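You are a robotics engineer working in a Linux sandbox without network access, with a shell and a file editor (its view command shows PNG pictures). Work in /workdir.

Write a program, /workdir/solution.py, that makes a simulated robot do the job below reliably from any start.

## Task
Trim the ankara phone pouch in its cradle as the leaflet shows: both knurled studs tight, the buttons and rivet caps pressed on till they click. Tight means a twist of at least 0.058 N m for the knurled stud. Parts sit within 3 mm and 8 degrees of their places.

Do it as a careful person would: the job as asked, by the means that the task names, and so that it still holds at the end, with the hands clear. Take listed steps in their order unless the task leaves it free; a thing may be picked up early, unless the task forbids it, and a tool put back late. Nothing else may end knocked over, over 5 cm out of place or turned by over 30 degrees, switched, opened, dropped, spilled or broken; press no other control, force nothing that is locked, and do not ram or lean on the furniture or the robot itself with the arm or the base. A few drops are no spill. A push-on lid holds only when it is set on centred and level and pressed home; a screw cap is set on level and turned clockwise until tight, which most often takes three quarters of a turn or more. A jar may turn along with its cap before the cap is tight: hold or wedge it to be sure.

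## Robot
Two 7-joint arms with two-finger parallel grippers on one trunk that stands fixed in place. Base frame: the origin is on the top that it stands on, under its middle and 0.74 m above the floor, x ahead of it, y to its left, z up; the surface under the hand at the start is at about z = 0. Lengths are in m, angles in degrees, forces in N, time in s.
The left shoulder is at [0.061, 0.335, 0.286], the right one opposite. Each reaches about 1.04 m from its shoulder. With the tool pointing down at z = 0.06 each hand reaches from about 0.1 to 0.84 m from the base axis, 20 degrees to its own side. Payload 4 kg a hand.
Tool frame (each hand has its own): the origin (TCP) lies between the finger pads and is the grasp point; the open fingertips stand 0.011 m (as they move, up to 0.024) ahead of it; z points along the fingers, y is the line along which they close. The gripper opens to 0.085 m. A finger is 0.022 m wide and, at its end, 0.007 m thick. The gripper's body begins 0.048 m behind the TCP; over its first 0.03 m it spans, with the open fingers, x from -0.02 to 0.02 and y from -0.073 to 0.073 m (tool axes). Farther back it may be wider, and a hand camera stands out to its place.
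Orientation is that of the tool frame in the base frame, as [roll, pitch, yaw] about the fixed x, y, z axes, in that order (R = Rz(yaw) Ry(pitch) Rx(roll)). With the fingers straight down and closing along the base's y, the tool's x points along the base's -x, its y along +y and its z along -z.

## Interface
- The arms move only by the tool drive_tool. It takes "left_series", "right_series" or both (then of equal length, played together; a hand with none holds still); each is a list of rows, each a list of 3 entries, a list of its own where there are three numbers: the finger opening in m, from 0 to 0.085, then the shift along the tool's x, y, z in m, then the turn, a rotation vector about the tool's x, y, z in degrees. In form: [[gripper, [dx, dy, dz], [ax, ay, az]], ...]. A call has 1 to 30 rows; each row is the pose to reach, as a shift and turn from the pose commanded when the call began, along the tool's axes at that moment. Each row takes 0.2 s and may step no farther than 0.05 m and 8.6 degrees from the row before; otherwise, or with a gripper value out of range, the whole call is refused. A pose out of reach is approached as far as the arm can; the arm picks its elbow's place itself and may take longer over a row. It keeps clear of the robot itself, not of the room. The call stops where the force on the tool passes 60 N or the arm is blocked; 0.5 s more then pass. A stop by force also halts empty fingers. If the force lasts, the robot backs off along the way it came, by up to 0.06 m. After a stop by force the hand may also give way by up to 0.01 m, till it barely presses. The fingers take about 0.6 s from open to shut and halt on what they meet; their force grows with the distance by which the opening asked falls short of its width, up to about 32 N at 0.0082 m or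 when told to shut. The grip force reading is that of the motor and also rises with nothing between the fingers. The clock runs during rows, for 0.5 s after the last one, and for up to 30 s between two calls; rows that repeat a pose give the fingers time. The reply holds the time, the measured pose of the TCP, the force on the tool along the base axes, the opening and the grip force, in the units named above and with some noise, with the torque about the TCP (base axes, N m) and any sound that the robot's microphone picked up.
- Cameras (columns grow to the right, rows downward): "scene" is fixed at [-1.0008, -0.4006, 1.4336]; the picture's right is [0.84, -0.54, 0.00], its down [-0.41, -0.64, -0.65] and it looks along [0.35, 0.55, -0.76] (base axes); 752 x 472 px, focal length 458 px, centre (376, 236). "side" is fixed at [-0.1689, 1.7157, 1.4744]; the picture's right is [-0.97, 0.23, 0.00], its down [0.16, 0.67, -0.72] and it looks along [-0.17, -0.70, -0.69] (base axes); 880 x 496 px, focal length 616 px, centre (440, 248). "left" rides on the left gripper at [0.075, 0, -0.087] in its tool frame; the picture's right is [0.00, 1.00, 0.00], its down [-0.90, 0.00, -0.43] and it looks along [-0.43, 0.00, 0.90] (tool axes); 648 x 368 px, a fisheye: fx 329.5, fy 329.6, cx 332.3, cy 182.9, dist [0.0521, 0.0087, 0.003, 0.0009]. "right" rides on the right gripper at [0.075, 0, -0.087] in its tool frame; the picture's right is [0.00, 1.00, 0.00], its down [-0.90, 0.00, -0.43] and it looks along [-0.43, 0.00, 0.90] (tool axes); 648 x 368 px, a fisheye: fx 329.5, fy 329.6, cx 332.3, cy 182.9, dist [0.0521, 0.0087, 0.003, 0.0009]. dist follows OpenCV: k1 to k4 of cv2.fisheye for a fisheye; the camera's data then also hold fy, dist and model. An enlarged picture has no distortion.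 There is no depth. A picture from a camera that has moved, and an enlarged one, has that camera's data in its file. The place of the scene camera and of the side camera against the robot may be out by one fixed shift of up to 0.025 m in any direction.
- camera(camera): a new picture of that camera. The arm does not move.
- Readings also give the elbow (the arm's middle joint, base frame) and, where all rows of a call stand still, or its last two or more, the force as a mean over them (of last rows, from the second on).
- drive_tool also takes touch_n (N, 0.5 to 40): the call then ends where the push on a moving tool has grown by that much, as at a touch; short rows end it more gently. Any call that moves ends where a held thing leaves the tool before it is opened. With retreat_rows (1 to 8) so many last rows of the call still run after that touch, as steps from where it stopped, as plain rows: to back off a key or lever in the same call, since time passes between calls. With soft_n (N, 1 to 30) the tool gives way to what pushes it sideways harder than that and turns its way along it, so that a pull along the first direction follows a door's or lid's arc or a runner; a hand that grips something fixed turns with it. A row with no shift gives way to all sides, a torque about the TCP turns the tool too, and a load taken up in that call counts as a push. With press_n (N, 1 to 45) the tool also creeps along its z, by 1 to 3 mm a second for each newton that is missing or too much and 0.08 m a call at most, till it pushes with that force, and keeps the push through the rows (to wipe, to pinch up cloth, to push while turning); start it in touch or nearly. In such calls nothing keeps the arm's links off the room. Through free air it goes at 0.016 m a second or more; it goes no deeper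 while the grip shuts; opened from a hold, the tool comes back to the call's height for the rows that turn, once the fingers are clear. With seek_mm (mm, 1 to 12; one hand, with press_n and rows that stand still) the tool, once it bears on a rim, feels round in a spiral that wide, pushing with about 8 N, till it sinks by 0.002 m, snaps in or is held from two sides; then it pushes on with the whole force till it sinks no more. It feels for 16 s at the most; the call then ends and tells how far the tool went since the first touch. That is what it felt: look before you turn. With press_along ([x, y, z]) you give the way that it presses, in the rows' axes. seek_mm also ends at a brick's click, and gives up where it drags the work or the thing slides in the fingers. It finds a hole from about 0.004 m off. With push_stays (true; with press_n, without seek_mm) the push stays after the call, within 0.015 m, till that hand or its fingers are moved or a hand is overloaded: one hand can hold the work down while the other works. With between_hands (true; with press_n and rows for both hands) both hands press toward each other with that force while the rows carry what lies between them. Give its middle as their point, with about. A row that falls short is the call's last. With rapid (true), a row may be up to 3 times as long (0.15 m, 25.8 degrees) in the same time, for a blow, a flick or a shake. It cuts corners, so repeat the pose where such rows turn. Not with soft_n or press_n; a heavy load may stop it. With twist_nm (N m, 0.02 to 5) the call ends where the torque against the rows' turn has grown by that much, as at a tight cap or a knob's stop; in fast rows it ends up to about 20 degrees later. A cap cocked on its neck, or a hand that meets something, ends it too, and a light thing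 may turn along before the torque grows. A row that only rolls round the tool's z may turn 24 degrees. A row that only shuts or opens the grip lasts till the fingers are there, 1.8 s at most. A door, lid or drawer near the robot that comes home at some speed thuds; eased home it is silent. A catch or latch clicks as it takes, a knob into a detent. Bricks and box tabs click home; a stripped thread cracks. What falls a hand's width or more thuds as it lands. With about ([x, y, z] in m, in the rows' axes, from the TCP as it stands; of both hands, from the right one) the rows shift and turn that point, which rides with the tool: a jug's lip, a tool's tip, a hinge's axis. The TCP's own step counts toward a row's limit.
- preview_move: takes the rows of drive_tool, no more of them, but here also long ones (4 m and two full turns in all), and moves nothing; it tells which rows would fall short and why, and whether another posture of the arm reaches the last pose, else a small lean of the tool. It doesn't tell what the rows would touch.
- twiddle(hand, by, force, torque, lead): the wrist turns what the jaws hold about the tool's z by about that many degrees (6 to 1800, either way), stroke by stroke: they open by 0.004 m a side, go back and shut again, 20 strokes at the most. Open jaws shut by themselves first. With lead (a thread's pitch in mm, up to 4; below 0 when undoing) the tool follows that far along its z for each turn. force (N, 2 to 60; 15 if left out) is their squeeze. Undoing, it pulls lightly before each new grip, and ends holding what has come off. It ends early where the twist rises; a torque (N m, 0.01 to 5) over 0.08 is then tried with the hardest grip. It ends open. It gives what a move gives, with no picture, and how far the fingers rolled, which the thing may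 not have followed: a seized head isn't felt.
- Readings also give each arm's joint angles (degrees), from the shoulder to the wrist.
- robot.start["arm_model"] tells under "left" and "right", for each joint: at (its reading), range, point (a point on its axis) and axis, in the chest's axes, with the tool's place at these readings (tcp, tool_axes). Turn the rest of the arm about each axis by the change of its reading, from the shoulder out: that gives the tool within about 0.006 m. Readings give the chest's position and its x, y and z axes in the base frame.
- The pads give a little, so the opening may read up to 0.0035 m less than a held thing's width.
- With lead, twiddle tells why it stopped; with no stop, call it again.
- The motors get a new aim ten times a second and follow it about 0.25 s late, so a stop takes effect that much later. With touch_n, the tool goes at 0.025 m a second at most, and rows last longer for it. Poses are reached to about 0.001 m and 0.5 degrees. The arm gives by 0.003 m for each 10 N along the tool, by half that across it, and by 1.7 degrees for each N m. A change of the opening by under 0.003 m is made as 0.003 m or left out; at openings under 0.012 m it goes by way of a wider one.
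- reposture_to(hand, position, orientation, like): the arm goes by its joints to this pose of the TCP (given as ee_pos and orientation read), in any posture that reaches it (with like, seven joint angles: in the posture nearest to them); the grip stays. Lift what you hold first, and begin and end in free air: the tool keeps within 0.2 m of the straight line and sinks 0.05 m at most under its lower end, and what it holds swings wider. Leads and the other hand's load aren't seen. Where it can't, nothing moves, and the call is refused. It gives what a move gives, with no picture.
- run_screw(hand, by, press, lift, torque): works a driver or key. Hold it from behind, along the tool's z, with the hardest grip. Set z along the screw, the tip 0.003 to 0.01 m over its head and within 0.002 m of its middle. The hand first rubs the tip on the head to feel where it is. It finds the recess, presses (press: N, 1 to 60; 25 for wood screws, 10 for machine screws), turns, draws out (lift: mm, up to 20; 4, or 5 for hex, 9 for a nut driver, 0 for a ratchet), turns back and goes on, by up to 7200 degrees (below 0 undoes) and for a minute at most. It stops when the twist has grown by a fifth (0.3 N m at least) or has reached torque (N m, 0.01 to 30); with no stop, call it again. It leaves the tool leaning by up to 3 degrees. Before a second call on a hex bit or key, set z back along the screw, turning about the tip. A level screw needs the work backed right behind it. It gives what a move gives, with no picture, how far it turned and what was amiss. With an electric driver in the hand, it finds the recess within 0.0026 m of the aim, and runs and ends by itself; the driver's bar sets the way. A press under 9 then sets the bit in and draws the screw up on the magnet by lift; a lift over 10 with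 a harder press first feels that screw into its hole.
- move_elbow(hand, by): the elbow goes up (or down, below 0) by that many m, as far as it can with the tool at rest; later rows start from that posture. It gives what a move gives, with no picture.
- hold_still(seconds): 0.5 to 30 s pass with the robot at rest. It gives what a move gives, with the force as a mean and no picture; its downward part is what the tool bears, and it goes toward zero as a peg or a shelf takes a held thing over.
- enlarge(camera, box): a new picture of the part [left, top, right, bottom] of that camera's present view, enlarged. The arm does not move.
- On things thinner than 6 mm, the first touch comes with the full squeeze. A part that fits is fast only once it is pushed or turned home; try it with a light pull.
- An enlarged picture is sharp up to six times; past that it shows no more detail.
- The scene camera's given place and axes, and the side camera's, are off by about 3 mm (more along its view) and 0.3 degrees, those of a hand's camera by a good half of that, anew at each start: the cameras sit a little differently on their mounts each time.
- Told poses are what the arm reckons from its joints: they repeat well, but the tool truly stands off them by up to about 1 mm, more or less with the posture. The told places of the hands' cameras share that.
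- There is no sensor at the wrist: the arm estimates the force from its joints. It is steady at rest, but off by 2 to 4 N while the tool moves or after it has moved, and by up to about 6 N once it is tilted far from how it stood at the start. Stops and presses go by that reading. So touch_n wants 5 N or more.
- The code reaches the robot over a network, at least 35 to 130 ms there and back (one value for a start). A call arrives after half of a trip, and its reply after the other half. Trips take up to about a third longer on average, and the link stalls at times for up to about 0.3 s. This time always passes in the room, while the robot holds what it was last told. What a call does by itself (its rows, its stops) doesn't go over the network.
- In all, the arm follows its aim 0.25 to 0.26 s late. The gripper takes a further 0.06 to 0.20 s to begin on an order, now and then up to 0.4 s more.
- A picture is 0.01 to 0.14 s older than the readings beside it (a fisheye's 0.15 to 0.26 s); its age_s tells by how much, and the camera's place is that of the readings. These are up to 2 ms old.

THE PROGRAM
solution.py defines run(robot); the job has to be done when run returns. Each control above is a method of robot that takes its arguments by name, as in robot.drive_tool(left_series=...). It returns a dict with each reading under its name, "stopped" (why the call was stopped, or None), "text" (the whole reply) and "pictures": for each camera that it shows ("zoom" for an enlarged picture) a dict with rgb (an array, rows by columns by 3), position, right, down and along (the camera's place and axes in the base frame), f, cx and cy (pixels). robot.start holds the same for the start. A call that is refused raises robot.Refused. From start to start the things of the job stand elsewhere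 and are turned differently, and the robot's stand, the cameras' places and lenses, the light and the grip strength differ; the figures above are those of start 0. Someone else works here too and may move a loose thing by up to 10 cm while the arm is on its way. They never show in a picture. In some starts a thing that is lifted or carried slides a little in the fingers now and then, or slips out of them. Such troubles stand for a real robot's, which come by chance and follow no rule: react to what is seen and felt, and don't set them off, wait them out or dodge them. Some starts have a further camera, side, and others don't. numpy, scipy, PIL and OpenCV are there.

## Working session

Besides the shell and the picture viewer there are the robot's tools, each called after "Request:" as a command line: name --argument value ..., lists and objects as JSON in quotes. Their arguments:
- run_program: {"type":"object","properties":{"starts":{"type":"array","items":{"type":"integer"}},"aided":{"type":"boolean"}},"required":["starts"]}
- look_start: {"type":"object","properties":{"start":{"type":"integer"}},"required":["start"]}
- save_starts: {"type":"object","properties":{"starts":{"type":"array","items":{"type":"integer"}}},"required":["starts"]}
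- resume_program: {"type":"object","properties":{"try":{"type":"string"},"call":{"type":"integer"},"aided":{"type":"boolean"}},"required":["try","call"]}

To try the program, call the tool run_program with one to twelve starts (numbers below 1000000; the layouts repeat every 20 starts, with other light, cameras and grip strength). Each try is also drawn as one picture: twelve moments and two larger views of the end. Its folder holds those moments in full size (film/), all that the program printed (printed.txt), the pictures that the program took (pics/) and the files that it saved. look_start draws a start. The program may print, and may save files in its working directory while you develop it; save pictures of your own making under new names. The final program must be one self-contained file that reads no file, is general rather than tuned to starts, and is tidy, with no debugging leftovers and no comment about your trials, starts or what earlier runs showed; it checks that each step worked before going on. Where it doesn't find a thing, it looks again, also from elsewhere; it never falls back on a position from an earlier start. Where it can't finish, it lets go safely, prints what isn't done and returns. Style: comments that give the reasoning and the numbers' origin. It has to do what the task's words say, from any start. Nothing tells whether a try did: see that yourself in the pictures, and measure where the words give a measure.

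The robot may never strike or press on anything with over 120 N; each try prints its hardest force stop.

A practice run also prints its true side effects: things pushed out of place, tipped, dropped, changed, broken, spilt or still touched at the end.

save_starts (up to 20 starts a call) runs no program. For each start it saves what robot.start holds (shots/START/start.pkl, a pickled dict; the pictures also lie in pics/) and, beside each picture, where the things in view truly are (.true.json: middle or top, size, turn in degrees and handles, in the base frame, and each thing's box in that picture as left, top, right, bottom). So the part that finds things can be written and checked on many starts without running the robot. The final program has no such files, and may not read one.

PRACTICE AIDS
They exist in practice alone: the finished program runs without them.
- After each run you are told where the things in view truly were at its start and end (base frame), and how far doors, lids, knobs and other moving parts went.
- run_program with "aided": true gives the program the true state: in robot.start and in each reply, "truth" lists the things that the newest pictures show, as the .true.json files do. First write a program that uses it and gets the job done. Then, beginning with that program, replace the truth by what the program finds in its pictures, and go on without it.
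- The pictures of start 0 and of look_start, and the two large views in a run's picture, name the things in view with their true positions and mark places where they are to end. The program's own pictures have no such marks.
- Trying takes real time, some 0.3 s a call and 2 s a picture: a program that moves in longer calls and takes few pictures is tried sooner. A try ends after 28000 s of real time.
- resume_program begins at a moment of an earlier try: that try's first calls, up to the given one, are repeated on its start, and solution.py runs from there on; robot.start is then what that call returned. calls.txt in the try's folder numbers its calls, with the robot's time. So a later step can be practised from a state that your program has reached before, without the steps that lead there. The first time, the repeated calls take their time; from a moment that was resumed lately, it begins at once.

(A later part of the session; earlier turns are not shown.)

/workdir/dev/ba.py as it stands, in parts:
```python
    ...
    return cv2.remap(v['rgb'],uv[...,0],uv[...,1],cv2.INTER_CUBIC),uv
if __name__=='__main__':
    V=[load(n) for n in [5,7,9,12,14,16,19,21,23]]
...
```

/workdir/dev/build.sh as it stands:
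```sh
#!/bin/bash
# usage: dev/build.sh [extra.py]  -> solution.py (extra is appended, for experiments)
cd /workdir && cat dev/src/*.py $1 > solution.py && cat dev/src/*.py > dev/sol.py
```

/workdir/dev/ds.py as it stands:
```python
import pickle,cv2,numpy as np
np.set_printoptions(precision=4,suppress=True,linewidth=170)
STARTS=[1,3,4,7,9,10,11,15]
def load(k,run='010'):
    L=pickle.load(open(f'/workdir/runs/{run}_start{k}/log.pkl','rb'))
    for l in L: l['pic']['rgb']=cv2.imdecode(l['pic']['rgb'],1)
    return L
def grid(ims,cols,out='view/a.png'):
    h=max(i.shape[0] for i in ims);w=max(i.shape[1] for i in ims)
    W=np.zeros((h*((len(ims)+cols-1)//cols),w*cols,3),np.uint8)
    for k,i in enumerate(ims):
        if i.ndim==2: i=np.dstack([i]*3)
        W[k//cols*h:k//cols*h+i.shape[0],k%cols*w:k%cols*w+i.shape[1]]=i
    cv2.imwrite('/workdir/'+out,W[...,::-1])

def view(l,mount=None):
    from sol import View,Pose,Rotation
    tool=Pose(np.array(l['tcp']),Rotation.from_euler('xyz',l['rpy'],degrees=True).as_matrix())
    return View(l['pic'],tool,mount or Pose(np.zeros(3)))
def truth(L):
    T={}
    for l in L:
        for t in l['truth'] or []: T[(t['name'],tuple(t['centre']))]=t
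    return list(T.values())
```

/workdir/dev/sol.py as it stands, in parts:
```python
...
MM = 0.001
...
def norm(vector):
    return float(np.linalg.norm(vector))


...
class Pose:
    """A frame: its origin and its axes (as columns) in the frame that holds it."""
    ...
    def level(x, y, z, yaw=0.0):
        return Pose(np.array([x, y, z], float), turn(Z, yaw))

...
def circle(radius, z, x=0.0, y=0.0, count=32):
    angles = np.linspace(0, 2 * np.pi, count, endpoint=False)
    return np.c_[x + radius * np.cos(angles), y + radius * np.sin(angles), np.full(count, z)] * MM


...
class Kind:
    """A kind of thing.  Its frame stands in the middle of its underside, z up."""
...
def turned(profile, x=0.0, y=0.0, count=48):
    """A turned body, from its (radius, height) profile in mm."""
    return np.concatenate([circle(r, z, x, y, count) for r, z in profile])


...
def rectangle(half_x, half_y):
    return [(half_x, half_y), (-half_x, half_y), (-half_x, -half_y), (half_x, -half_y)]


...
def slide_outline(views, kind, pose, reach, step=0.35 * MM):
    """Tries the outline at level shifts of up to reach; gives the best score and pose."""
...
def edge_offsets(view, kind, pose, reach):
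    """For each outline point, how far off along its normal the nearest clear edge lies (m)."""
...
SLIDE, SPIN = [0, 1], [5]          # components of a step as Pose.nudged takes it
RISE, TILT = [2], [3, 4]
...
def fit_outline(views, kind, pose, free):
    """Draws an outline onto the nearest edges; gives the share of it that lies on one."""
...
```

```bash
cd /workdir; grep -v "settle\|preview" runs/011_start1/trace.txt | cut -c1-190 | sed -n 121,270p
```

```text
 498   819   measure [V,V] large [287.5, -117.5, 21.0] -> P(286.8,-114.9,17.0 y0.0 t0.0)  TRUE [287, -115, 23] y-90.0 t0 q=0.47,0.19,0.16,0.16,0.16
 498   819  inspect  -> [P(286.8,-114.9,17.0 y0.0 t0.0),R]
 499   819  plan  large0 P(286.8,-114.9,17.0 y0.0 t0.0) [R] -> Plan(0.0 right S(286.8,-114.9,40.9 y-150 l0) S(301.2,111.0,54.7 y-151 l0) a0)
 499   819  > grip  R large P(286.8,-114.9,17.0 y0.0 t0.0) Plan(0.0 right S(286.8,-114.9,40.9 y-150 l0) S(301.2,111.0,54.7 y-151 l0) a0)
 501   822   refit  R large P(286.8,-114.9,17.0 y0.0 t0.0) 0.003 -> P(286.9,-115.4,17.0 y0.0 t0.0)  TRUE [287, -115, 23] y-90.0 t0 q=0.71
 504   826   hold  R large -> None gap 26.7 F 10
 505   826   refit  R large P(287.1,-115.6,17.0 y0.0 t0.0) 0.0015 -> P(287.2,-115.7,17.0 y0.0 t0.0)  TRUE [287, -115, 23] y-90.0 t0 q=0.82
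 505   826  grip  -> P(0.3,0.1,23.7 y30.0 t179.9)
 505   826  > set_down  R large0 P(0.3,0.1,23.7 y30.0 t179.9) S(301.2,111.0,54.7 y-151 l0)
 507   831   hold  R large -> None gap 26.7 F 11
 508   831   locate True P(302.4,149.4,26.7 y-90.4 t0.0)
 509   831   refit  R large P(302.3,111.0,40.9 y-1.0 t0.2) 0.0025 -> P(302.3,111.0,40.9 y-1.0 t0.2)  TRUE [302, 112, 46] y-91.0 t0 q=0.84
 515   839   on_pins  R large0 P(0.3,0.1,23.7 y30.0 t179.9) -> True h=1.4 F=[-4.1, 0.3, -1.1]
 519   843   locate True P(302.7,149.2,26.8 y-90.4 t0.0)
 520   843  height_on_pins  R large0 -> 0.002463  TRUE [302, 111, 38] y-91.0 t0 q=0.74
 520   843  > press_home  R large0
 523   845   locate True P(302.3,149.6,27.0 y-90.4 t0.0)
 527   852   drive_tool {'press_n': 25} z=[0.302, 0.112, 0.0656] F=[-4.4, -6.1, 23.4] heard=snap rolled=None stop=None
 528   853  press_home  -> R
 530   855   locate True P(302.7,149.9,26.8 y-90.3 t0.0)
 531   855  height_on_pins  R large0 -> 0.001197  TRUE [302, 112, 37] y-91.0 t0 q=0.76
 531   855 > mount  white31
 531   855  > inspect  white31 P(272.5,304.0,21.0 y0.0 t0.0)
 532   855   plan  white31 P(272.5,304.0,16.0 y0.0 t0.0) [R,L] -> Plan(0.0 right S(272.5,304.0,40.3 y-135 l0) S(333.8,158.7,51.1 y-135 l0) a0)
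 536   862   measure [V,V] white [272.5, 304.0, 21.0] -> P(272.1,304.7,17.0 y0.0 t0.0)  TRUE [272, 305, 22] y-90.0 t0 q=0.81,0.26,0.25,0.22,0.19
 536   862  inspect  -> [P(272.1,304.7,17.0 y0.0 t0.0),R]
 537   862  plan  white31 P(272.1,304.7,17.0 y0.0 t0.0) [R] -> Plan(0.0 right S(272.1,304.7,41.3 y-135 l0) S(333.8,158.7,51.1 y-135 l0) a0)
 537   862  > grip  R white P(272.1,304.7,17.0 y0.0 t0.0) Plan(0.0 right S(272.1,304.7,41.3 y-135 l0) S(333.8,158.7,51.1 y-135 l0) a0)
 539   864   refit  R white P(272.1,304.7,17.0 y0.0 t0.0) 0.003 -> P(272.0,304.7,17.0 y0.0 t0.0)  TRUE [272, 305, 22] y-90.0 t0 q=0.82
 543   870   hold  R white -> None gap 20.8 F 11
 544   870   refit  R white P(272.0,304.7,17.0 y-0.0 t0.0) 0.0015 -> P(271.8,304.5,17.0 y-0.0 t0.0)  TRUE [272, 305, 22] y-90.0 t1 q=0.84
 544   870  grip  -> P(-0.1,-0.1,23.8 y44.9 t179.9)
 544   870  > set_down  R white31 P(-0.1,-0.1,23.8 y44.9 t179.9) S(333.8,158.7,51.1 y-135 l0)
 546   875   hold  R white -> None gap 20.8 F 12
 547   875   locate True P(302.9,149.9,26.9 y-90.3 t0.0)
 548   875   refit  R white P(333.7,158.4,37.6 y-0.0 t0.1) 0.0025 -> P(334.2,158.1,37.6 y-0.0 t0.1)  TRUE [334, 159, 43] y-90.0 t1 q=0.86
 554   882   on_pins  R white31 P(-0.0,0.5,23.8 y44.9 t179.9) -> False h=4.3 F=[-2.1, -0.2, -2.5]
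 555   883   hold  R white -> None gap 20.8 F 11
 556   883   locate True P(302.9,150.8,26.9 y-90.3 t0.0)
 557   883   refit  R white P(333.6,158.4,37.0 y-0.5 t0.1) 0.0025 -> P(333.4,159.0,37.0 y-0.5 t0.1)  TRUE [333, 159, 42] y-90.0 t1 q=0.90
 561   889   on_pins  R white31 P(0.2,-0.0,23.8 y44.9 t179.9) -> False h=4.6 F=[-3.6, -0.4, -1.6]
 562   890   hold  R white -> None gap 20.8 F 12
 563   890   locate True P(302.9,150.6,27.1 y-90.3 t0.0)
 564   890   refit  R white P(333.7,159.8,37.4 y-0.5 t0.1) 0.0025 -> P(333.6,159.3,37.4 y-0.5 t0.1)  TRUE [334, 160, 42] y-91.0 t1 q=0.84
 570   897   on_pins  R white31 P(-0.1,0.2,23.8 y44.9 t179.9) -> False h=4.5 F=[-2.1, -1.3, -1.1]
 571   898   hold  R white -> None gap 20.8 F 11
 572   898   locate True P(303.0,150.6,27.1 y-90.3 t0.0)
 573   898   refit  R white P(333.5,159.0,37.4 y-0.5 t0.1) 0.0025 -> P(333.7,159.4,37.4 y-0.5 t0.1)  TRUE [334, 160, 42] y-91.0 t1 q=0.85
 576   903   on_pins  R white31 P(0.2,0.1,23.8 y44.9 t179.9) -> True h=1.0 F=[-2.4, -1.1, 3.2]
 580   908   locate True P(303.1,150.4,27.1 y-90.3 t0.0)
 581   908  height_on_pins  R white31 -> 0.002057  TRUE [334, 160, 33] y-90.0 t0 q=0.93
 581   908  > press_home  R white31
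 584   910   locate True P(302.9,150.6,27.1 y-90.3 t0.0)
 586   915   drive_tool {'press_n': 25} z=[0.3343, 0.1597, 0.06] F=[-6.7, -6.4, 25.0] heard=snap rolled=None stop=None
 587   916  press_home  -> R
 589   918   locate True P(303.2,151.0,27.1 y-90.2 t0.0)
 590   918  height_on_pins  R white31 -> 0.001598  TRUE [334, 160, 32] y-90.0 t0 q=0.84
 590   918 > mount  orange0
 590   918  > inspect  orange0 P(272.5,415.0,21.0 y0.0 t0.0)
 615   918   plan  orange0 P(272.5,415.0,16.0 y0.0 t0.0) [R,L] -> None
 640   918   plan  orange0 P(272.5,415.0,16.0 y180.0 t0.0) [R,L] -> None
 640   918  > inspect  orange0 P(425.5,-189.5,21.0 y0.0 t0.0)
 644   918   plan  orange0 P(425.5,-189.5,16.0 y0.0 t0.0) [R,L] -> Plan(0.0 right S(425.5,-189.5,40.3 y-165 l0) S(303.3,160.0,51.4 y-165 l0) a0) cpu1.6
 648   931   measure [V,V] orange [425.5, -189.5, 21.0] -> None  TRUE [272, 415, 22] y-90.0 t0
 648   931  > inspect  orange0 P(310.0,470.5,21.0 y0.0 t0.0)
 649   931   plan  orange0 P(310.0,470.5,16.0 y0.0 t0.0) [R,L] -> Plan(0.0 left S(310.0,470.5,40.3 y-165 l0) S(303.3,160.0,51.4 y-165 l0) a0)
 654   940   measure [V,V] orange [310.0, 470.5, 21.0] -> None  TRUE [272, 415, 22] y-90.0 t0
 654   940  > survey 
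 655   942  !! survey Trouble: the left arm fell short of its aim
 655   942 !! mount Trouble: the left arm fell short of its aim
 659   948 > mount  green-31
 659   948  > inspect  green-31 P(272.5,361.0,21.0 y0.0 t0.0)
 684   948   plan  green-31 P(272.5,361.0,16.0 y0.0 t0.0) [R,L] -> None
 709   948   plan  green-31 P(272.5,361.0,16.0 y180.0 t0.0) [R,L] -> None
 709   948  > survey 
 740   977  > inspect  green-31 P(271.7,359.5,21.0 y0.0 t0.0)
 755   977   plan  green-31 P(271.7,359.5,16.0 y0.0 t0.0) [R,L] -> Plan(1.6 right S(272.3,357.5,40.1 y-75 l6) S(272.8,158.2,51.3 y-75 l6) a0)
 756   990  !! inspect Trouble: the left arm fell short of its aim
 756   990 !! mount Trouble: the left arm fell short of its aim
 760   996 > mount  pocket0
 760   996  > inspect  pocket0 P(375.2,337.0,21.0 y90.0 t0.0)
 761   996   plan  pocket0 P(375.2,337.0,19.0 y90.0 t0.0) [R,L] -> Plan(0.0 left S(375.2,337.0,41.6 y-180 l0) S(303.5,209.0,49.8 y-180 l0) a0)
 765  1001   measure [V,V] pocket [375.2, 337.0, 21.0] -> None  TRUE [377, 340, 19] y-90.0 t0 q=0.39,0.39,0.28,0.28,0.15
 765  1001  > inspect  pocket0 P(333.2,196.0,21.0 y12.0 t0.0)
 766  1001   plan  pocket0 P(333.2,196.0,19.0 y12.0 t0.0) [R,L] -> Plan(42.3 right S(333.2,196.0,41.6 y-78 l0) S(303.5,209.0,49.8 y-180 l0) a0)
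 767  1005  !! inspect Trouble: the left arm fell short of its aim
 767  1005 !! mount Trouble: the left arm fell short of its aim
 771  1010 > mount  rivet34
 771  1010  > inspect  rivet34 P(349.7,410.5,21.0 y0.0 t0.0)
 772  1010   plan  rivet34 P(349.7,410.5,16.8 y0.0 t0.0) [R,L] -> Plan(0.0 left S(349.7,410.5,41.3 y-165 l0) S(337.5,208.9,55.6 y-165 l0) a0)
 776  1016   measure [V,V] rivet [349.7, 410.5, 21.0] -> P(351.7,413.3,17.0 y0.0 t0.0)  TRUE [407, 415, 21] y-90.0 t0 [352, 415, 21] y-90.0 t0 q=0.76,0.20,0.04,0.14,0.12
 776  1016  inspect  -> [P(351.7,413.3,17.0 y0.0 t0.0),L]
 777  1016  plan  rivet34 P(351.7,413.3,17.0 y0.0 t0.0) [L] -> Plan(0.0 left S(351.7,413.3,41.5 y-165 l0) S(337.5,208.9,55.6 y-165 l0) a0)
 777  1016  > grip  L rivet P(351.7,413.3,17.0 y0.0 t0.0) Plan(0.0 left S(351.7,413.3,41.5 y-165 l0) S(337.5,208.9,55.6 y-165 l0) a0)
 779  1019   refit  L rivet P(351.7,413.3,17.0 y0.0 t0.0) 0.003 -> P(351.3,413.0,17.0 y0.0 t0.0)  TRUE [407, 415, 21] y-90.0 t0 [352, 415, 21] y-90.0 t0 q=0.87
 784  1025   hold  L rivet -> None gap 13.5 F 18
 785  1025   refit  L rivet P(351.2,413.5,17.0 y-0.0 t0.0) 0.0015 -> P(351.5,412.2,17.0 y-0.0 t0.0)  TRUE [407, 415, 21] y-90.0 t0 [352, 414, 21] y-94.0 t3 q=0.70
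 785  1025  grip  -> P(-0.4,1.3,24.4 y15.0 t179.4)
 785  1025  > set_down  L rivet34 P(-0.4,1.3,24.4 y15.0 t179.4) S(337.5,208.9,55.6 y-165 l0)
 787  1030   hold  L rivet -> None gap 13.5 F 18
 788  1030   locate True P(302.6,149.1,27.2 y-90.3 t0.0)
 789  1030   refit  L rivet P(337.6,210.8,38.0 y-0.0 t0.0) 0.0025 -> P(337.2,210.1,38.0 y-0.0 t0.0)  TRUE [407, 415, 21] y-90.0 t0 [339, 213, 43] y-94.0 t2 q=0.73
 795  1038   on_pins  L rivet34 P(-1.0,1.9,24.4 y15.0 t179.4) -> True h=0.7 F=[-1.2, -0.3, -0.2]
 799  1042   locate True P(302.6,149.6,27.1 y-90.3 t0.0)
 800  1042  height_on_pins  L rivet34 -> 0.001703  TRUE [407, 415, 21] y-90.0 t0 [338, 210, 37] y-96.0 t0 q=0.68
 800  1042  > press_home  L rivet34
 803  1044   locate True P(302.8,149.6,27.4 y-90.4 t0.0)
 806  1049   drive_tool {'press_n': 25} z=[0.3377, 0.2069, 0.063] F=[-5.4, 0.5, 27.0] heard=snap rolled=None stop=None
 807  1051  press_home  -> L
 809  1052   locate True P(302.8,149.6,27.3 y-90.3 t0.0)
 810  1052  height_on_pins  L rivet34 -> 0.001122  TRUE [407, 415, 21] y-90.0 t0 [338, 209, 35] y-96.0 t0 q=0.79
 810  1052 > mount  rivet-34
 810  1052  > inspect  rivet-34 P(403.7,412.0,21.0 y0.0 t0.0)
 811  1052   plan  rivet-34 P(403.7,412.0,16.8 y0.0 t0.0) [R,L] -> Plan(1.6 left S(403.2,409.9,41.1 y-105 l6) S(268.5,205.7,55.7 y-105 l6) a0)
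 815  1059   measure [V,V] rivet [403.7, 412.0, 21.0] -> P(406.9,412.9,17.0 y0.0 t0.0)  TRUE [407, 415, 21] y-90.0 t0 [338, 209, 35] y-96.0 t0 q=0.69,0.20,0.04,0.21,0.14
 815  1059  inspect  -> [P(406.9,412.9,17.0 y0.0 t0.0),L]
 816  1059  plan  rivet-34 P(406.9,412.9,17.0 y0.0 t0.0) [L] -> Plan(1.6 left S(406.3,410.9,41.3 y-105 l6) S(268.5,205.7,55.7 y-105 l6) a0)
 816  1059  > grip  L rivet P(406.9,412.9,17.0 y0.0 t0.0) Plan(1.6 left S(406.3,410.9,41.3 y-105 l6) S(268.5,205.7,55.7 y-105 l6) a0)
 818  1062   refit  L rivet P(406.9,412.9,17.0 y0.0 t0.0) 0.003 -> P(407.3,412.9,17.0 y0.0 t0.0)  TRUE [407, 415, 21] y-90.0 t0 [338, 209, 35] y-96.0 t0 q=0.89
 826  1071   hold  L rivet -> None gap 13.5 F 18
 827  1071   refit  L rivet P(407.6,412.8,17.0 y-0.0 t0.0) 0.0015 -> P(408.4,412.4,17.0 y-0.0 t0.0)  TRUE [408, 415, 21] y-88.0 t0 [338, 209, 35] y-96.0 t0 q=0.78
 827  1071  grip  -> P(-0.9,0.8,25.4 y74.9 t173.5)
 827  1071  > set_down  L rivet-34 P(-0.9,0.8,25.4 y74.9 t173.5) S(268.5,205.7,55.7 y-105 l6)
 829  1077   hold  L rivet -> None gap 13.5 F 18
 830  1077   locate True P(303.1,149.7,27.2 y-90.3 t0.0)
 831  1077   refit  L rivet P(270.5,207.9,39.6 y-0.0 t0.0) 0.0025 -> P(270.1,207.9,39.6 y-0.0 t0.0)  TRUE [270, 210, 44] y-88.0 t0 [338, 209, 35] y-96.0 t0 q=0.72
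 835  1083   on_pins  L rivet-34 P(-1.1,0.5,25.3 y74.9 t173.5) -> True h=0.9 F=[0.3, 0.2, -1.1]
 839  1087   locate True P(302.9,149.7,27.0 y-90.2 t0.0)
 840  1087  height_on_pins  L rivet-34 -> 0.002211  TRUE [270, 210, 37] y-86.0 t0 [338, 209, 35] y-96.0 t0 q=0.85
 840  1087  > press_home  L rivet-34
 844  1087  !! press_home Trouble: no hand reaches straight down on the rivet cap
 844  1087 !! mount Trouble: no hand reaches straight down on the rivet cap
```

```bash
cd /workdir; python3 -c "
import json,glob,pickle
import numpy as np
for k in range(20):
    T={}
    for f in glob.glob(f'shots/{k}/pics/*.true.json'):
        d=json.load(open(f))
        for t in (d if isinstance(d,list) else d['things']): T[(t['name'],tuple(t['centre']))]=t
    def g(n): return ' '.join('(%d,%d,%d%s)'%(*[round(c*1000) for c in t['centre']], ' t%d'%t['tilt'] if t['tilt'] else '') for t in T.values() if n in t['name'])
    s=pickle.load(open(f'shots/{k}/start.pkl','rb'))
    print(k,'P',g('phone'),'stud',g('stud'),'leaf',g('leaflet'),[t['yaw'] for t in T.values() if 'leaflet' in t['name']],'strap',g('strap'),'wh',g('white'),'L',np.round(s['left_ee_pos'],2).tolist(),'R',np.round(s['right_ee_pos'],2).tolist())
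" | cut -c1-260
```

```text
0 P (302,150,25) stud (439,242,15) (499,212,6) leaf (624,129,133) [-89.0] strap (362,-24,19) (362,-119,19) wh (272,305,22) L [0.46, 0.51, 0.33] R [0.37, 0.04, 0.33]
1 P (302,150,25) stud (221,-142,15) (402,-137,15) leaf (610,125,133) [-86.0] strap (362,-24,19) (362,-119,19) wh (272,305,22) L [0.45, 0.58, 0.3] R [0.45, 0.09, 0.25]
2 P (302,150,25) stud (449,-135,15) (418,-160,15) leaf (610,159,133) [-89.0] strap (362,-24,19) (362,-119,19) wh (272,305,22) L [0.44, 0.63, 0.31] R [0.38, 0.01, 0.29]
3 P (302,150,25) stud (227,93,15) (470,-208,6) leaf (602,142,133) [-94.0] strap (362,-24,19) (362,-119,19) wh (272,305,22) L [0.43, 0.48, 0.32] R [0.37, 0.07, 0.32]
4 P (252,200,25) stud (176,-193,6) (146,152,6) leaf (543,251,133) [-90.0] strap (312,26,19) (312,-69,19) wh (222,355,22) L [0.39, 0.56, 0.33] R [0.37, 0.07, 0.29]
5 P (302,200,25) stud (134,4,6) (409,-101,15) leaf (609,196,133) [-92.0] strap (362,26,19) (362,-69,19) wh (272,355,22) L [0.48, 0.56, 0.29] R [0.37, 0.05, 0.3]
6 P (302,150,25) stud (412,39,15) (579,-99,6) leaf (624,192,133) [-92.0] strap (362,-24,19) (362,-119,19) wh (272,305,22) L [0.44, 0.45, 0.34] R [0.38, 0.01, 0.31]
7 P (302,250,25) stud (403,-117,6) (428,113,15) leaf (608,258,133) [-92.0] strap (362,76,19) (362,-19,19) wh (272,405,22) L [0.43, 0.45, 0.31] R [0.45, 0.08, 0.27]
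8 P (302,250,25) stud (410,145,15) (184,33,6) leaf (598,340,133) [-88.0] strap (362,76,19) (362,-19,19) wh (272,405,22) L [0.4, 0.51, 0.32] R [0.37, 0.05, 0.26]
9 P (302,250,25) stud (321,-119,6) (234,-17,15) leaf (605,296,133) [-92.0] strap (362,76,19) (362,-19,19) wh (272,405,22) L [0.47, 0.52, 0.26] R [0.37, 0.05, 0.33]
10 P (302,150,25) stud (400,-140,15) (241,-138,15) leaf (600,199,133) [-88.0] strap (362,-24,19) (362,-119,19) wh (272,305,22) L [0.41, 0.48, 0.27] R [0.38, 0.01, 0.34]
11 P (252,150,25) stud (445,25,6) (110,-17,6) leaf (565,150,133) [-90.0] strap (312,-24,19) (312,-119,19) wh (222,305,22) L [0.41, 0.63, 0.28] R [0.38, 0.02, 0.34]
12 P (302,150,25) stud (491,213,6) (164,-97,6) leaf (615,160,133) [-91.0] strap (362,-24,19) (362,-119,19) wh (272,305,22) L [0.41, 0.52, 0.26] R [0.37, 0.03, 0.29]
13 P (302,150,25) stud (406,-158,15) (229,-75,15) leaf (610,123,133) [-84.0] strap (362,-24,19) (362,-119,19) wh (272,305,22) L [0.39, 0.5, 0.31] R [0.37, 0.07, 0.36]
14 P (302,200,25) stud (214,247,15) (249,-97,15) leaf (609,280,133) [-88.0] strap (362,26,19) (362,-69,19) wh (272,355,22) L [0.44, 0.52, 0.28] R [0.38, 0.01, 0.35]
15 P (302,200,25) stud (186,-45,6 t180) (425,105,15) leaf (610,234,133) [-86.0] strap (362,26,19) (362,-69,19) wh (272,355,22) L [0.42, 0.46, 0.33] R [0.38, 0.0, 0.32]
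16 P (302,150,25) stud (250,-148,15) (437,-34,15) leaf (609,76,133) [-89.0] strap (362,-24,19) (362,-119,19) wh (272,305,22) L [0.44, 0.56, 0.3] R [0.37, 0.03, 0.3]
17 P (302,200,25) stud (421,102,15) (494,134,6) leaf (615,200,133) [-90.0] strap (362,26,19) (362,-69,19) wh (272,355,22) L [0.45, 0.51, 0.25] R [0.38, 0.04, 0.34]
18 P (302,150,25) stud (217,-6,15) (109,-2,6) leaf (613,78,133) [-87.0] strap (362,-24,19) (362,-119,19) wh (272,305,22) L [0.38, 0.54, 0.35] R [0.38, 0.0, 0.28]
19 P (302,150,25) stud (365,281,15) (224,-39,15) leaf (611,104,133) [-96.0] strap (362,-24,19) (362,-119,19) wh (272,305,22) L [0.42, 0.62, 0.26] R [0.37, 0.05, 0.26]
```

```bash
cd /workdir; python3 -c "
import pickle,numpy as np
np.set_printoptions(precision=3,suppress=True,linewidth=170)
s=pickle.load(open('shots/0/start.pkl','rb'))
for side in ('left','right'):
    m=s['arm_model'][side]
    for k,v in m.items(): print(side,k,np.array(v).round(3).tolist())
for k in range(0,20,3):
    s=pickle.load(open(f'shots/{k}/start.pkl','rb')); print(k,s['left_joint angles'],s['right_joint angles'],s['chest position'])
print(list(s.keys()))
"; sed -n 355,368p runs/011_start1/calls.txt | cut -c1-200; grep preview runs/011_start1/trace.txt | cut -c1-200 | awk '{$1="";$2="";print}' | sed 's/[0-9.]\+/N/g' | sort | uniq -c | sort -rn | head
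```

```text
left at [6.28, 20.32, 44.83, 83.24, -14.33, 82.25, -141.35]
left range [[-175.0, 175.0], [-126.0, 126.0], [-175.0, 175.0], [2.0, 145.0], [-175.0, 175.0], [-117.0, 117.0], [-175.0, 175.0]]
left point [[0.06, 0.33, -0.128], [0.061, 0.335, 0.0], [0.134, 0.334, 0.197], [0.21, 0.321, 0.393], [0.375, 0.445, 0.364], [0.457, 0.51, 0.349], [0.458, 0.51, 0.182]]
left axis [[0.0, 0.0, -1.0], [0.109, 0.994, 0.0], [0.345, -0.038, 0.938], [-0.58, 0.777, 0.245], [0.774, 0.619, -0.134], [-0.625, 0.781, -0.0], [0.001, 0.0, -1.0]]
355 507.2 s drive_tool
356 508.6 s drive_tool
357 510.2 s drive_tool
358 510.3 s enlarge
359 510.5 s enlarge
360 510.6 s preview_move
361 510.7 s preview_move
362 510.8 s preview_move
363 516.4 s drive_tool
364 516.4 s enlarge
365 518.4 s drive_tool
366 519.3 s drive_tool
367 520.3 s drive_tool
368 521.3 s drive_tool
     39   preview: left hand would fall short: row N, N, N, N, N, N, N, N (row N: the arm would meet the other arm; short by N m and N degree
     23   preview: right hand would fall short: row N, N, N, N, N, N (row N: the arm would meet the other arm; short by N m and N degrees; anoth
     20   preview: right hand would fall short: row N, N, N, N, N, N (row N: the arm would meet the other arm; short by N m and N degrees; anot
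     20   preview: left hand would fall short: row N, N, N (row N: the arm would meet the other arm; short by N m and N degrees; no clear pos
     18   preview: left hand would fall short: row N, N, N, N, N, N, N, N, N (row N: the arm would meet the other arm; short by N m and N de
     16   preview: left hand would fall short: row N, N, N, N (row N: the arm would meet the other arm; short by N m and N degrees; no clear p
     14   preview: left hand would fall short: row N, N, N (row N: the arm would meet the other arm; short by N m and N degrees; no clear post
      9   preview: right hand would fall short: row N, N, N, N, N, N (row N: the arm would meet the other arm; short by N m and N degrees; ano
      8   preview: right hand would fall short: row N, N, N, N, N, N (row N: the arm would meet the other arm; short by N m and N degrees; anothe
      4   preview: right hand would fall short: row N, N, N, N (row N: the arm would meet the other arm; short by N m and N degrees; no clearTraceback (most recent call last):
  File "<string>", line 7, in <module>
    for k,v in m.items(): print(side,k,np.array(v).round(3).tolist())
                                       ~~~~~~~~~~~~~~~~~^^^
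numpy._core._exceptions._UFuncOutputCastingError: Cannot cast ufunc 'multiply' output from dtype('float64') to dtype('bool') with casting rule 'same_kind'
```

```bash
cd /workdir; cat dev/t_close.py dev/t_survey.py; cat dev/collect.py | head -60; python3 - <<'E'
import sys; sys.path.insert(0,'dev')
import ds
L=ds.load(1)
print([(i,l.get('tag')) for i,l in enumerate(L)] if 'tag' in L[0] else L[0].keys())
E
```

```text
import sys,json,glob,pickle,time;sys.path.insert(0,'dev')
import ds
from sol import *
np.set_printoptions(precision=2)
KN={'strap':STRAP,'tab':TAB,'band':BAND,'stud':STUD,'large':LARGE,'white':WHITE,'orange cov':ORANGE,'green cov':GREEN,'rivet':CAP}
M=pickle.load(open('dev/mounts.pkl','rb'));R={};ims={}
for k in ds.STARTS:
    L=ds.load(k)
    for l in L:
        kind=[K for n,K in KN.items() if n in l['tag']]
        if not kind: continue
        kind=kind[0];v=ds.view(l,Pose(*M[k,l['side']]))
        t=min([t for t in l['truth'] if t['name']==l['tag']],key=lambda t:norm(np.subtract(t['centre'],l['tcp'])))
        g=Pose.level(*t['centre'][:2],t['foot_top_z'][0],-90)
        if kind is STRAP: g=g@Pose.level(-0.0085,0,0)
        c=candidates([v],kind,grid(Pose(g.at+kind.middle),0.05,0.05,0.001),1)
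        s,p=slide_outline([v],kind,g,0.005);q,p=fit_outline([v],kind,p,SLIDE+(SPIN if kind.flat else []))
        q4,p4=fit_outline([v],kind,p,SLIDE+RISE+(SPIN if kind.flat else []))
        R.setdefault(kind.name,[]).append([c[0][0] if c else 0,norm((c[0][1].at-g.at)[:2])*1000 if c else 99,s,q,*(p.at-g.at)[:2]*1000,q4,(p4.at-g.at)[2]*1000])
        if kind.name not in ims or k==3:
            im=cv2.resize(v.rgb,None,fx=2,fy=2,interpolation=cv2.INTER_CUBIC);px=v.project(p.place(outline(kind,p,v)[0]))*2+0.5
            for a in px: cv2.circle(im,tuple(np.round(a).astype(int)),1,(255,0,0),-1)
            lo=np.maximum(px.min(0)-30,0).astype(int);hi=(px.max(0)+30).astype(int);im=im[lo[1]:hi[1],lo[0]:hi[0]][::-1,::-1]
            ims[kind.name]=cv2.resize(im,None,fx=440/max(im.shape),fy=440/max(im.shape),interpolation=cv2.INTER_AREA)
for n,a in R.items():
    a=np.array(a);print(f'{n:14s} col>={a[:,0].min():.2f} off<={a[:,1].max():.1f} slide>={a[:,2].min():.2f} q {a[:,3].min():.2f}-{a[:,3].max():.2f} dxy',a[:,4:6].mean(0),a[:,4:6].std(0),'dz %.1f +-%.1f'%(a[:,7].mean(),a[:,7].std()))
ds.grid(list(ims.values()),5)
import sys,json,glob,pickle,time;sys.path.insert(0,'dev')
import ds
from sol import *
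KN={'strap':STRAP,'tab':TAB,'band':BAND,'stud':STUD,'large':LARGE,'white':WHITE,'orange cov':ORANGE,'green cov':GREEN,'rivet':CAP}
for k in ds.STARTS:
    L=ds.load(k);T=ds.truth(L)
    B=[t for t in T if 'board' in t['name']][0]['centre']
    V=[ds.view(l) for l in L if l['tag'] in sys.argv[1:]]
    out=[];t0=time.time()
    for n,kind in KN.items():
        pts=grid(Pose.level(0.28,B[1]-0.05,0.011 if kind is STUD else 0.021),0.21,0.42,0.003 if kind.flat else 0.0015)
        tr=[np.array(t['centre']) for t in T if n in t['name']]
        c=candidates(V,kind,pts,len(tr)+1)
        out.append(n[:3]+':'+' '.join('%.2f%s'%(s,'' if (d:=min(norm((p.at-t)[:2]) for t in tr))<0.012 else '*'+(str(np.round(p.at[:2]-B[:2],2)) if kind in (STUD,CAP) else '')) for s,p in c).replace('0.','.'))
    print(k,'|'.join(out),round(time.time()-t0,1))
import pickle
DOWN = np.diag([-1.0, 1.0, -1.0])
def turn(axis, degrees): return Rotation.from_euler(axis, degrees, degrees=True).as_matrix()
def attitude(yaw, lean): return turn('z', yaw) @ turn('y', lean) @ DOWN
class Hand:
    def __init__(s, robot, side):
        s.robot, s.side, s.last = robot, side, robot.start
        s.p = np.array(s.read('ee_pos')); s.yaw = s.lean = 0.0; s.gap = 0.085
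    def read(s, k): return s.last[f'{s.side}_{k}']
    def move(s, p, yaw=None, lean=None, gap=None, hold=0):
        a = np.r_[s.p, s.yaw, s.lean]; b = np.r_[p, s.yaw if yaw is None else yaw, s.lean if lean is None else lean]
        s.gap = s.gap if gap is None else gap
        n = max(1, math.ceil(np.linalg.norm((b-a)[:3])/0.045), math.ceil(np.linalg.norm((b-a)[3:])/8.3))
        path = [a+(b-a)*k/n for k in range(1, n+1)] + [b]*hold
        for i in range(0, len(path), 20):
            R = attitude(s.yaw, s.lean)
            rows = [[s.gap, (R.T@(q[:3]-s.p)).tolist(), Rotation.from_matrix(R.T@attitude(*q[3:])).as_rotvec(degrees=True).tolist()] for q in path[i:i+20]]
            s.last = s.robot.drive_tool(**{s.side+'_series': rows})
            q = path[i:i+20][-1]; s.p, s.yaw, s.lean = q[:3], q[3], q[4]
        e = np.array(s.read('ee_pos'))-s.p
        print(s.side, np.round(s.p,3), s.yaw, s.lean, 'err', np.round(e*1000,1), s.read('joint angles'), s.last['stopped'])
        if np.linalg.norm(e) > 0.002: s.p = s.p+e
def run(robot):
    LOG = []
    L, R = Hand(robot,'left'), Hand(robot,'right')
    def shot(h, tag, box=None):
        r = robot.enlarge(camera=h.side, box=box) if box else robot.camera(camera=h.side)
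        pic = dict(r['pictures']['zoom' if box else h.side]); pic['rgb'] = cv2.imencode('.png', pic['rgb'])[1]
        LOG.append(dict(tag=tag, side=h.side, pic=pic, tcp=h.read('ee_pos'), rpy=h.read('orientation'), gap=h.gap, truth=r.get('truth')))
        return r
    T = {}
    def survey(h):
        for r in [shot(h,'survey'), shot(h,'surveyz',[40,0,340,230]), shot(h,'surveyz',[324,0,624,230])]:
            for t in r['truth']: T[(t['name'],tuple(t['centre']))] = t
    for h, y, leans in [(L,0.45,(-8,22)),(R,0.1,(-8,22)),(R,-0.15,(22,-8))]:
        for lean in leans:
            h.move([0.33,y,0.3], lean=lean, hold=2); survey(h)
    def aim(h, t, yaw, lean, d):
        h.move(np.array(t)-attitude(yaw,lean)@(np.array([0.075,0,-0.087])+d*np.array([-0.431,0,0.902])), yaw, lean, hold=3)
    P = [t for t in T.values() if 'phone' in t['name']][0]['centre']
    L.move([0.36,0.62,0.3],0,0)
    for t in T.values():
        if any(k in t['name'] for k in ('strap','tab','large','stud')):
            c=t['centre']; d=math.hypot(c[0]-0.06,c[1]+0.33)
            if d<0.27 or d>0.7 or c[0]<0.15: continue
            aim(R,c,0,0,0.19); shot(R,t['name'],[252,103,412,263])
    for yaw, d, dy in [(0,0.19,0.03),(0,0.24,-0.03),(-90,0.2,0),(-180,0.2,0)]:
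        aim(R,np.add(P,[0,dy,0]),yaw,0,d); shot(R,'pouch',[202,40,462,300])
        robot.hold_still(seconds=0.5); shot(R,'pouch2',[202,40,462,300])
    R.move([0.35,-0.3,0.25],-90,0)
    for yaw, d, dy, lean in [(0,0.24,0.03,10),(-90,0.22,0,0),(-180,0.22,0,-10)]:
        aim(L,np.add(P,[0,dy,0]),yaw,lean,d); shot(L,'pouch',[202,40,462,300])
    for t in T.values():
        if any(k in t['name'] for k in ('covered','rivet','band')):
            aim(L,t['centre'],-180,-14 if 'covered' in t['name'] else 0,0.19); shot(L,t['name'],[222,73,442,293] if 'band' in t['name'] else [252,103,412,263])
    pickle.dump(LOG, open('log.pkl','wb'))
[(0, 'survey'), (1, 'surveyz'), (2, 'surveyz'), (3, 'survey'), (4, 'surveyz'), (5, 'surveyz'), (6, 'survey'), (7, 'surveyz'), (8, 'surveyz'), (9, 'survey'), (10, 'surveyz'), (11, 'surveyz'), (12, 'survey'), (13, 'surveyz'), (14, 'surveyz'), (15, 'survey'), (16, 'surveyz'), (17, 'surveyz'), (18, 'yellow closing tab'), (19, 'strap loop'), (20, 'strap loop'), (21, 'knurled stud'), (22, 'large button'), (23, 'pouch'), (24, 'pouch2'), (25, 'pouch'), (26, 'pouch2'), (27, 'pouch'), (28, 'pouch2'), (29, 'pouch'), (30, 'pouch2'), (31, 'pouch'), (32, 'pouch'), (33, 'pouch'), (34, 'dotted pocket band'), (35, 'rivet cap'), (36, 'rivet cap'), (37, 'green covered button'), (38, 'orange covered button'), (39, 'white covered button')]
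```

```bash
cd /workdir; dev/build.sh; python3 dev/t_close.py
```

```text
closing tab    col>=0.91 off<=3.2 slide>=0.75 q 0.59-0.84 dxy [0.09 0.03] [0.4  0.64] dz -1.3 +-0.2
strap loop     col>=0.85 off<=2.2 slide>=0.68 q 0.90-0.97 dxy [0.07 0.58] [0.42 0.65] dz 0.5 +-0.3
knurled stud   col>=0.91 off<=2.2 slide>=0.55 q 0.57-0.76 dxy [ 0.1  -0.25] [0.55 0.39] dz -2.4 +-1.7
large button   col>=0.87 off<=1.4 slide>=0.60 q 0.70-0.83 dxy [0.63 0.13] [0.32 0.66] dz 1.6 +-0.2
pocket band    col>=0.84 off<=2.2 slide>=0.55 q 0.45-0.67 dxy [ 0.18 -0.38] [1.14 1.13] dz -0.9 +-0.2
rivet cap      col>=0.49 off<=2.2 slide>=0.57 q 0.62-0.80 dxy [-0.21 -0.09] [1.02 1.14] dz -3.3 +-1.2
green button   col>=0.97 off<=2.2 slide>=0.75 q 0.96-1.00 dxy [-0.33 -0.23] [1.08 1.05] dz 0.2 +-0.2
orange button  col>=0.93 off<=2.0 slide>=0.74 q 0.91-0.98 dxy [-0.27 -0.23] [1.13 1.05] dz 0.1 +-0.2
white button   col>=0.75 off<=5.0 slide>=0.61 q 0.80-0.85 dxy [-0.37 -0.09] [1.11 1.11] dz 1.0 +-0.2
```

View /workdir/view/a.png

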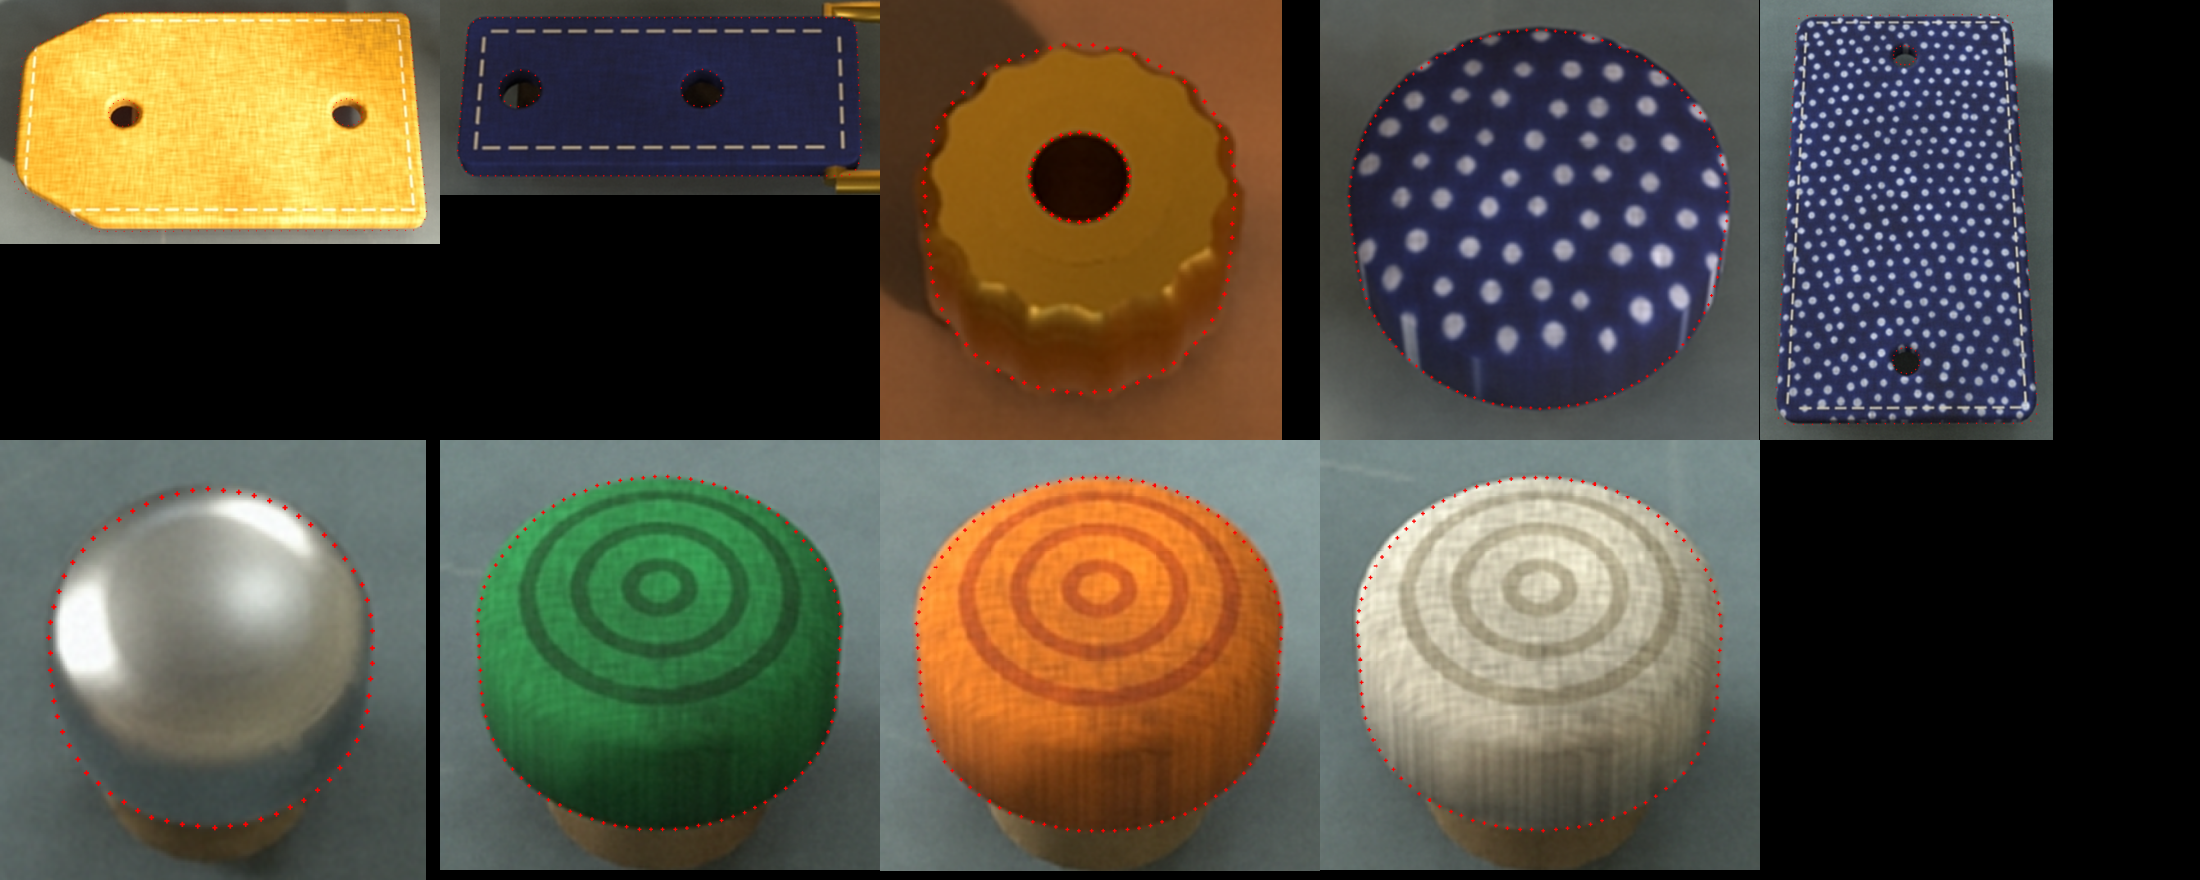

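```bash
cd /workdir; cat > dev/t_dims.py <<'E'
import sys,pickle;sys.path.insert(0,'dev')
import ds
from sol import *
M=pickle.load(open('dev/mounts.pkl','rb'))
D={}
for k in ds.STARTS:
    for l in ds.load(k):
        for n in ('strap','tab','band','stud','large','white','orange cov','green cov','rivet'):
            if n in l['tag']:
                t=min([t for t in l['truth'] if t['name']==l['tag']],key=lambda t:norm(np.subtract(t['centre'],l['tcp'])))
                g=Pose.level(*t['centre'][:2],t['foot_top_z'][0],-90)
                if n=='strap': g=g@Pose.level(-0.0085,0,0)
                D.setdefault(n,[]).append((ds.view(l,Pose(*M[k,l['side']])),g))
def ev(n,kind):
    out=[]
    for v,g in D[n]:
        s,p=slide_outline([v],kind,g,0.004);q,p=fit_outline([v],kind,p,SLIDE+(SPIN if kind.flat else []))
        q4,p4=fit_outline([v],kind,p,SLIDE+RISE+(SPIN if kind.flat else []))
        off=edge_offsets(v,kind,p,0.6*MM)[2]
        out.append([q,q4,(p4.at-g.at)[2]*1000,np.median(abs(off))*1000,s])
    a=np.array(out);return 'q %.2f (min %.2f) q4 %.2f dz %.1f+-%.1f med %.3f slide %.3f'%(a[:,0].mean(),a[:,0].min(),a[:,1].mean(),a[:,2].mean(),a[:,2].std(),a[:,3].mean(),a[:,4].mean())
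def flat(corners,holes,r,cr=2.0,hr=2.5,hz=4):
    edge=[(cr-r+r*math.sin(a),r-r*math.cos(a)) for a in np.radians([0,30,60,90])]
    edge+=[(x,4-z) for x,z in edge]
    body=np.concatenate([turned(edge,x,y,16) for x,y in corners-cr*np.sign(corners)])
    return Kind('x','navy',[body],[(circle(hr,hz,x,y,16),1) for x,y in holes],True)
if __name__=='__main__':
  for r in (0.5,1.0,1.5,2.0):
    for cr in (2.0,3.0):
        print(r,cr,'strap',ev('strap',flat(rectangle(24,10),[(-17,0),(5,0)],r,cr)))
        print(r,cr,'band ',ev('band',flat(rectangle(24,45),[(0,34),(0,-34)],r,cr)))
        print(r,cr,'tab  ',ev('tab',flat([(34,20),(-21.5,20),(-34,13),(-34,-13),(-21.5,-20),(34,-20)],[(-16,0),(22,0)],r,cr)))
E
python3 dev/t_dims.py | sort -k3,3 -s
```

```text
0.5 2.0 band  q 0.52 (min 0.46) q4 0.64 dz -1.1+-0.2 med 0.134 slide 0.568
0.5 3.0 band  q 0.55 (min 0.42) q4 0.70 dz -1.1+-0.2 med 0.155 slide 0.588
1.0 2.0 band  q 0.62 (min 0.55) q4 0.65 dz -0.5+-0.2 med 0.096 slide 0.569
1.0 3.0 band  q 0.66 (min 0.57) q4 0.69 dz -0.5+-0.2 med 0.094 slide 0.591
1.5 2.0 band  q 0.65 (min 0.59) q4 0.65 dz 0.2+-0.2 med 0.084 slide 0.559
1.5 3.0 band  q 0.67 (min 0.63) q4 0.67 dz 0.1+-0.3 med 0.089 slide 0.579
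2.0 2.0 band  q 0.56 (min 0.50) q4 0.62 dz 0.5+-0.7 med 0.115 slide 0.548
2.0 3.0 band  q 0.59 (min 0.54) q4 0.63 dz 0.4+-0.6 med 0.122 slide 0.562
0.5 2.0 strap q 0.94 (min 0.89) q4 0.94 dz 0.3+-0.3 med 0.060 slide 0.712
0.5 3.0 strap q 0.90 (min 0.85) q4 0.91 dz 0.6+-0.4 med 0.073 slide 0.699
1.0 2.0 strap q 0.69 (min 0.65) q4 0.83 dz 1.4+-0.6 med 0.095 slide 0.678
1.0 3.0 strap q 0.67 (min 0.62) q4 0.81 dz 2.8+-0.9 med 0.111 slide 0.665
1.5 2.0 strap q 0.66 (min 0.61) q4 0.66 dz 0.9+-0.4 med 0.056 slide 0.614
1.5 3.0 strap q 0.64 (min 0.58) q4 0.66 dz 1.1+-0.4 med 0.068 slide 0.606
2.0 2.0 strap q 0.55 (min 0.52) q4 0.62 dz 1.3+-0.7 med 0.124 slide 0.645
2.0 3.0 strap q 0.55 (min 0.51) q4 0.64 dz 1.6+-0.4 med 0.141 slide 0.640
0.5 2.0 tab   q 0.64 (min 0.56) q4 0.84 dz -1.6+-0.2 med 0.131 slide 0.763
0.5 3.0 tab   q 0.70 (min 0.66) q4 0.89 dz -1.0+-0.2 med 0.129 slide 0.766
1.0 2.0 tab   q 0.87 (min 0.84) q4 0.88 dz -0.3+-0.2 med 0.061 slide 0.782
1.0 3.0 tab   q 0.86 (min 0.83) q4 0.86 dz -0.1+-0.2 med 0.070 slide 0.775
1.5 2.0 tab   q 0.88 (min 0.83) q4 0.86 dz 0.6+-0.2 med 0.108 slide 0.776
1.5 3.0 tab   q 0.80 (min 0.70) q4 0.84 dz 0.9+-0.2 med 0.143 slide 0.763
2.0 2.0 tab   q 0.64 (min 0.60) q4 0.81 dz 1.3+-0.2 med 0.110 slide 0.748
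2.0 3.0 tab   q 0.63 (min 0.58) q4 0.74 dz 2.0+-0.5 med 0.131 slide 0.730
```

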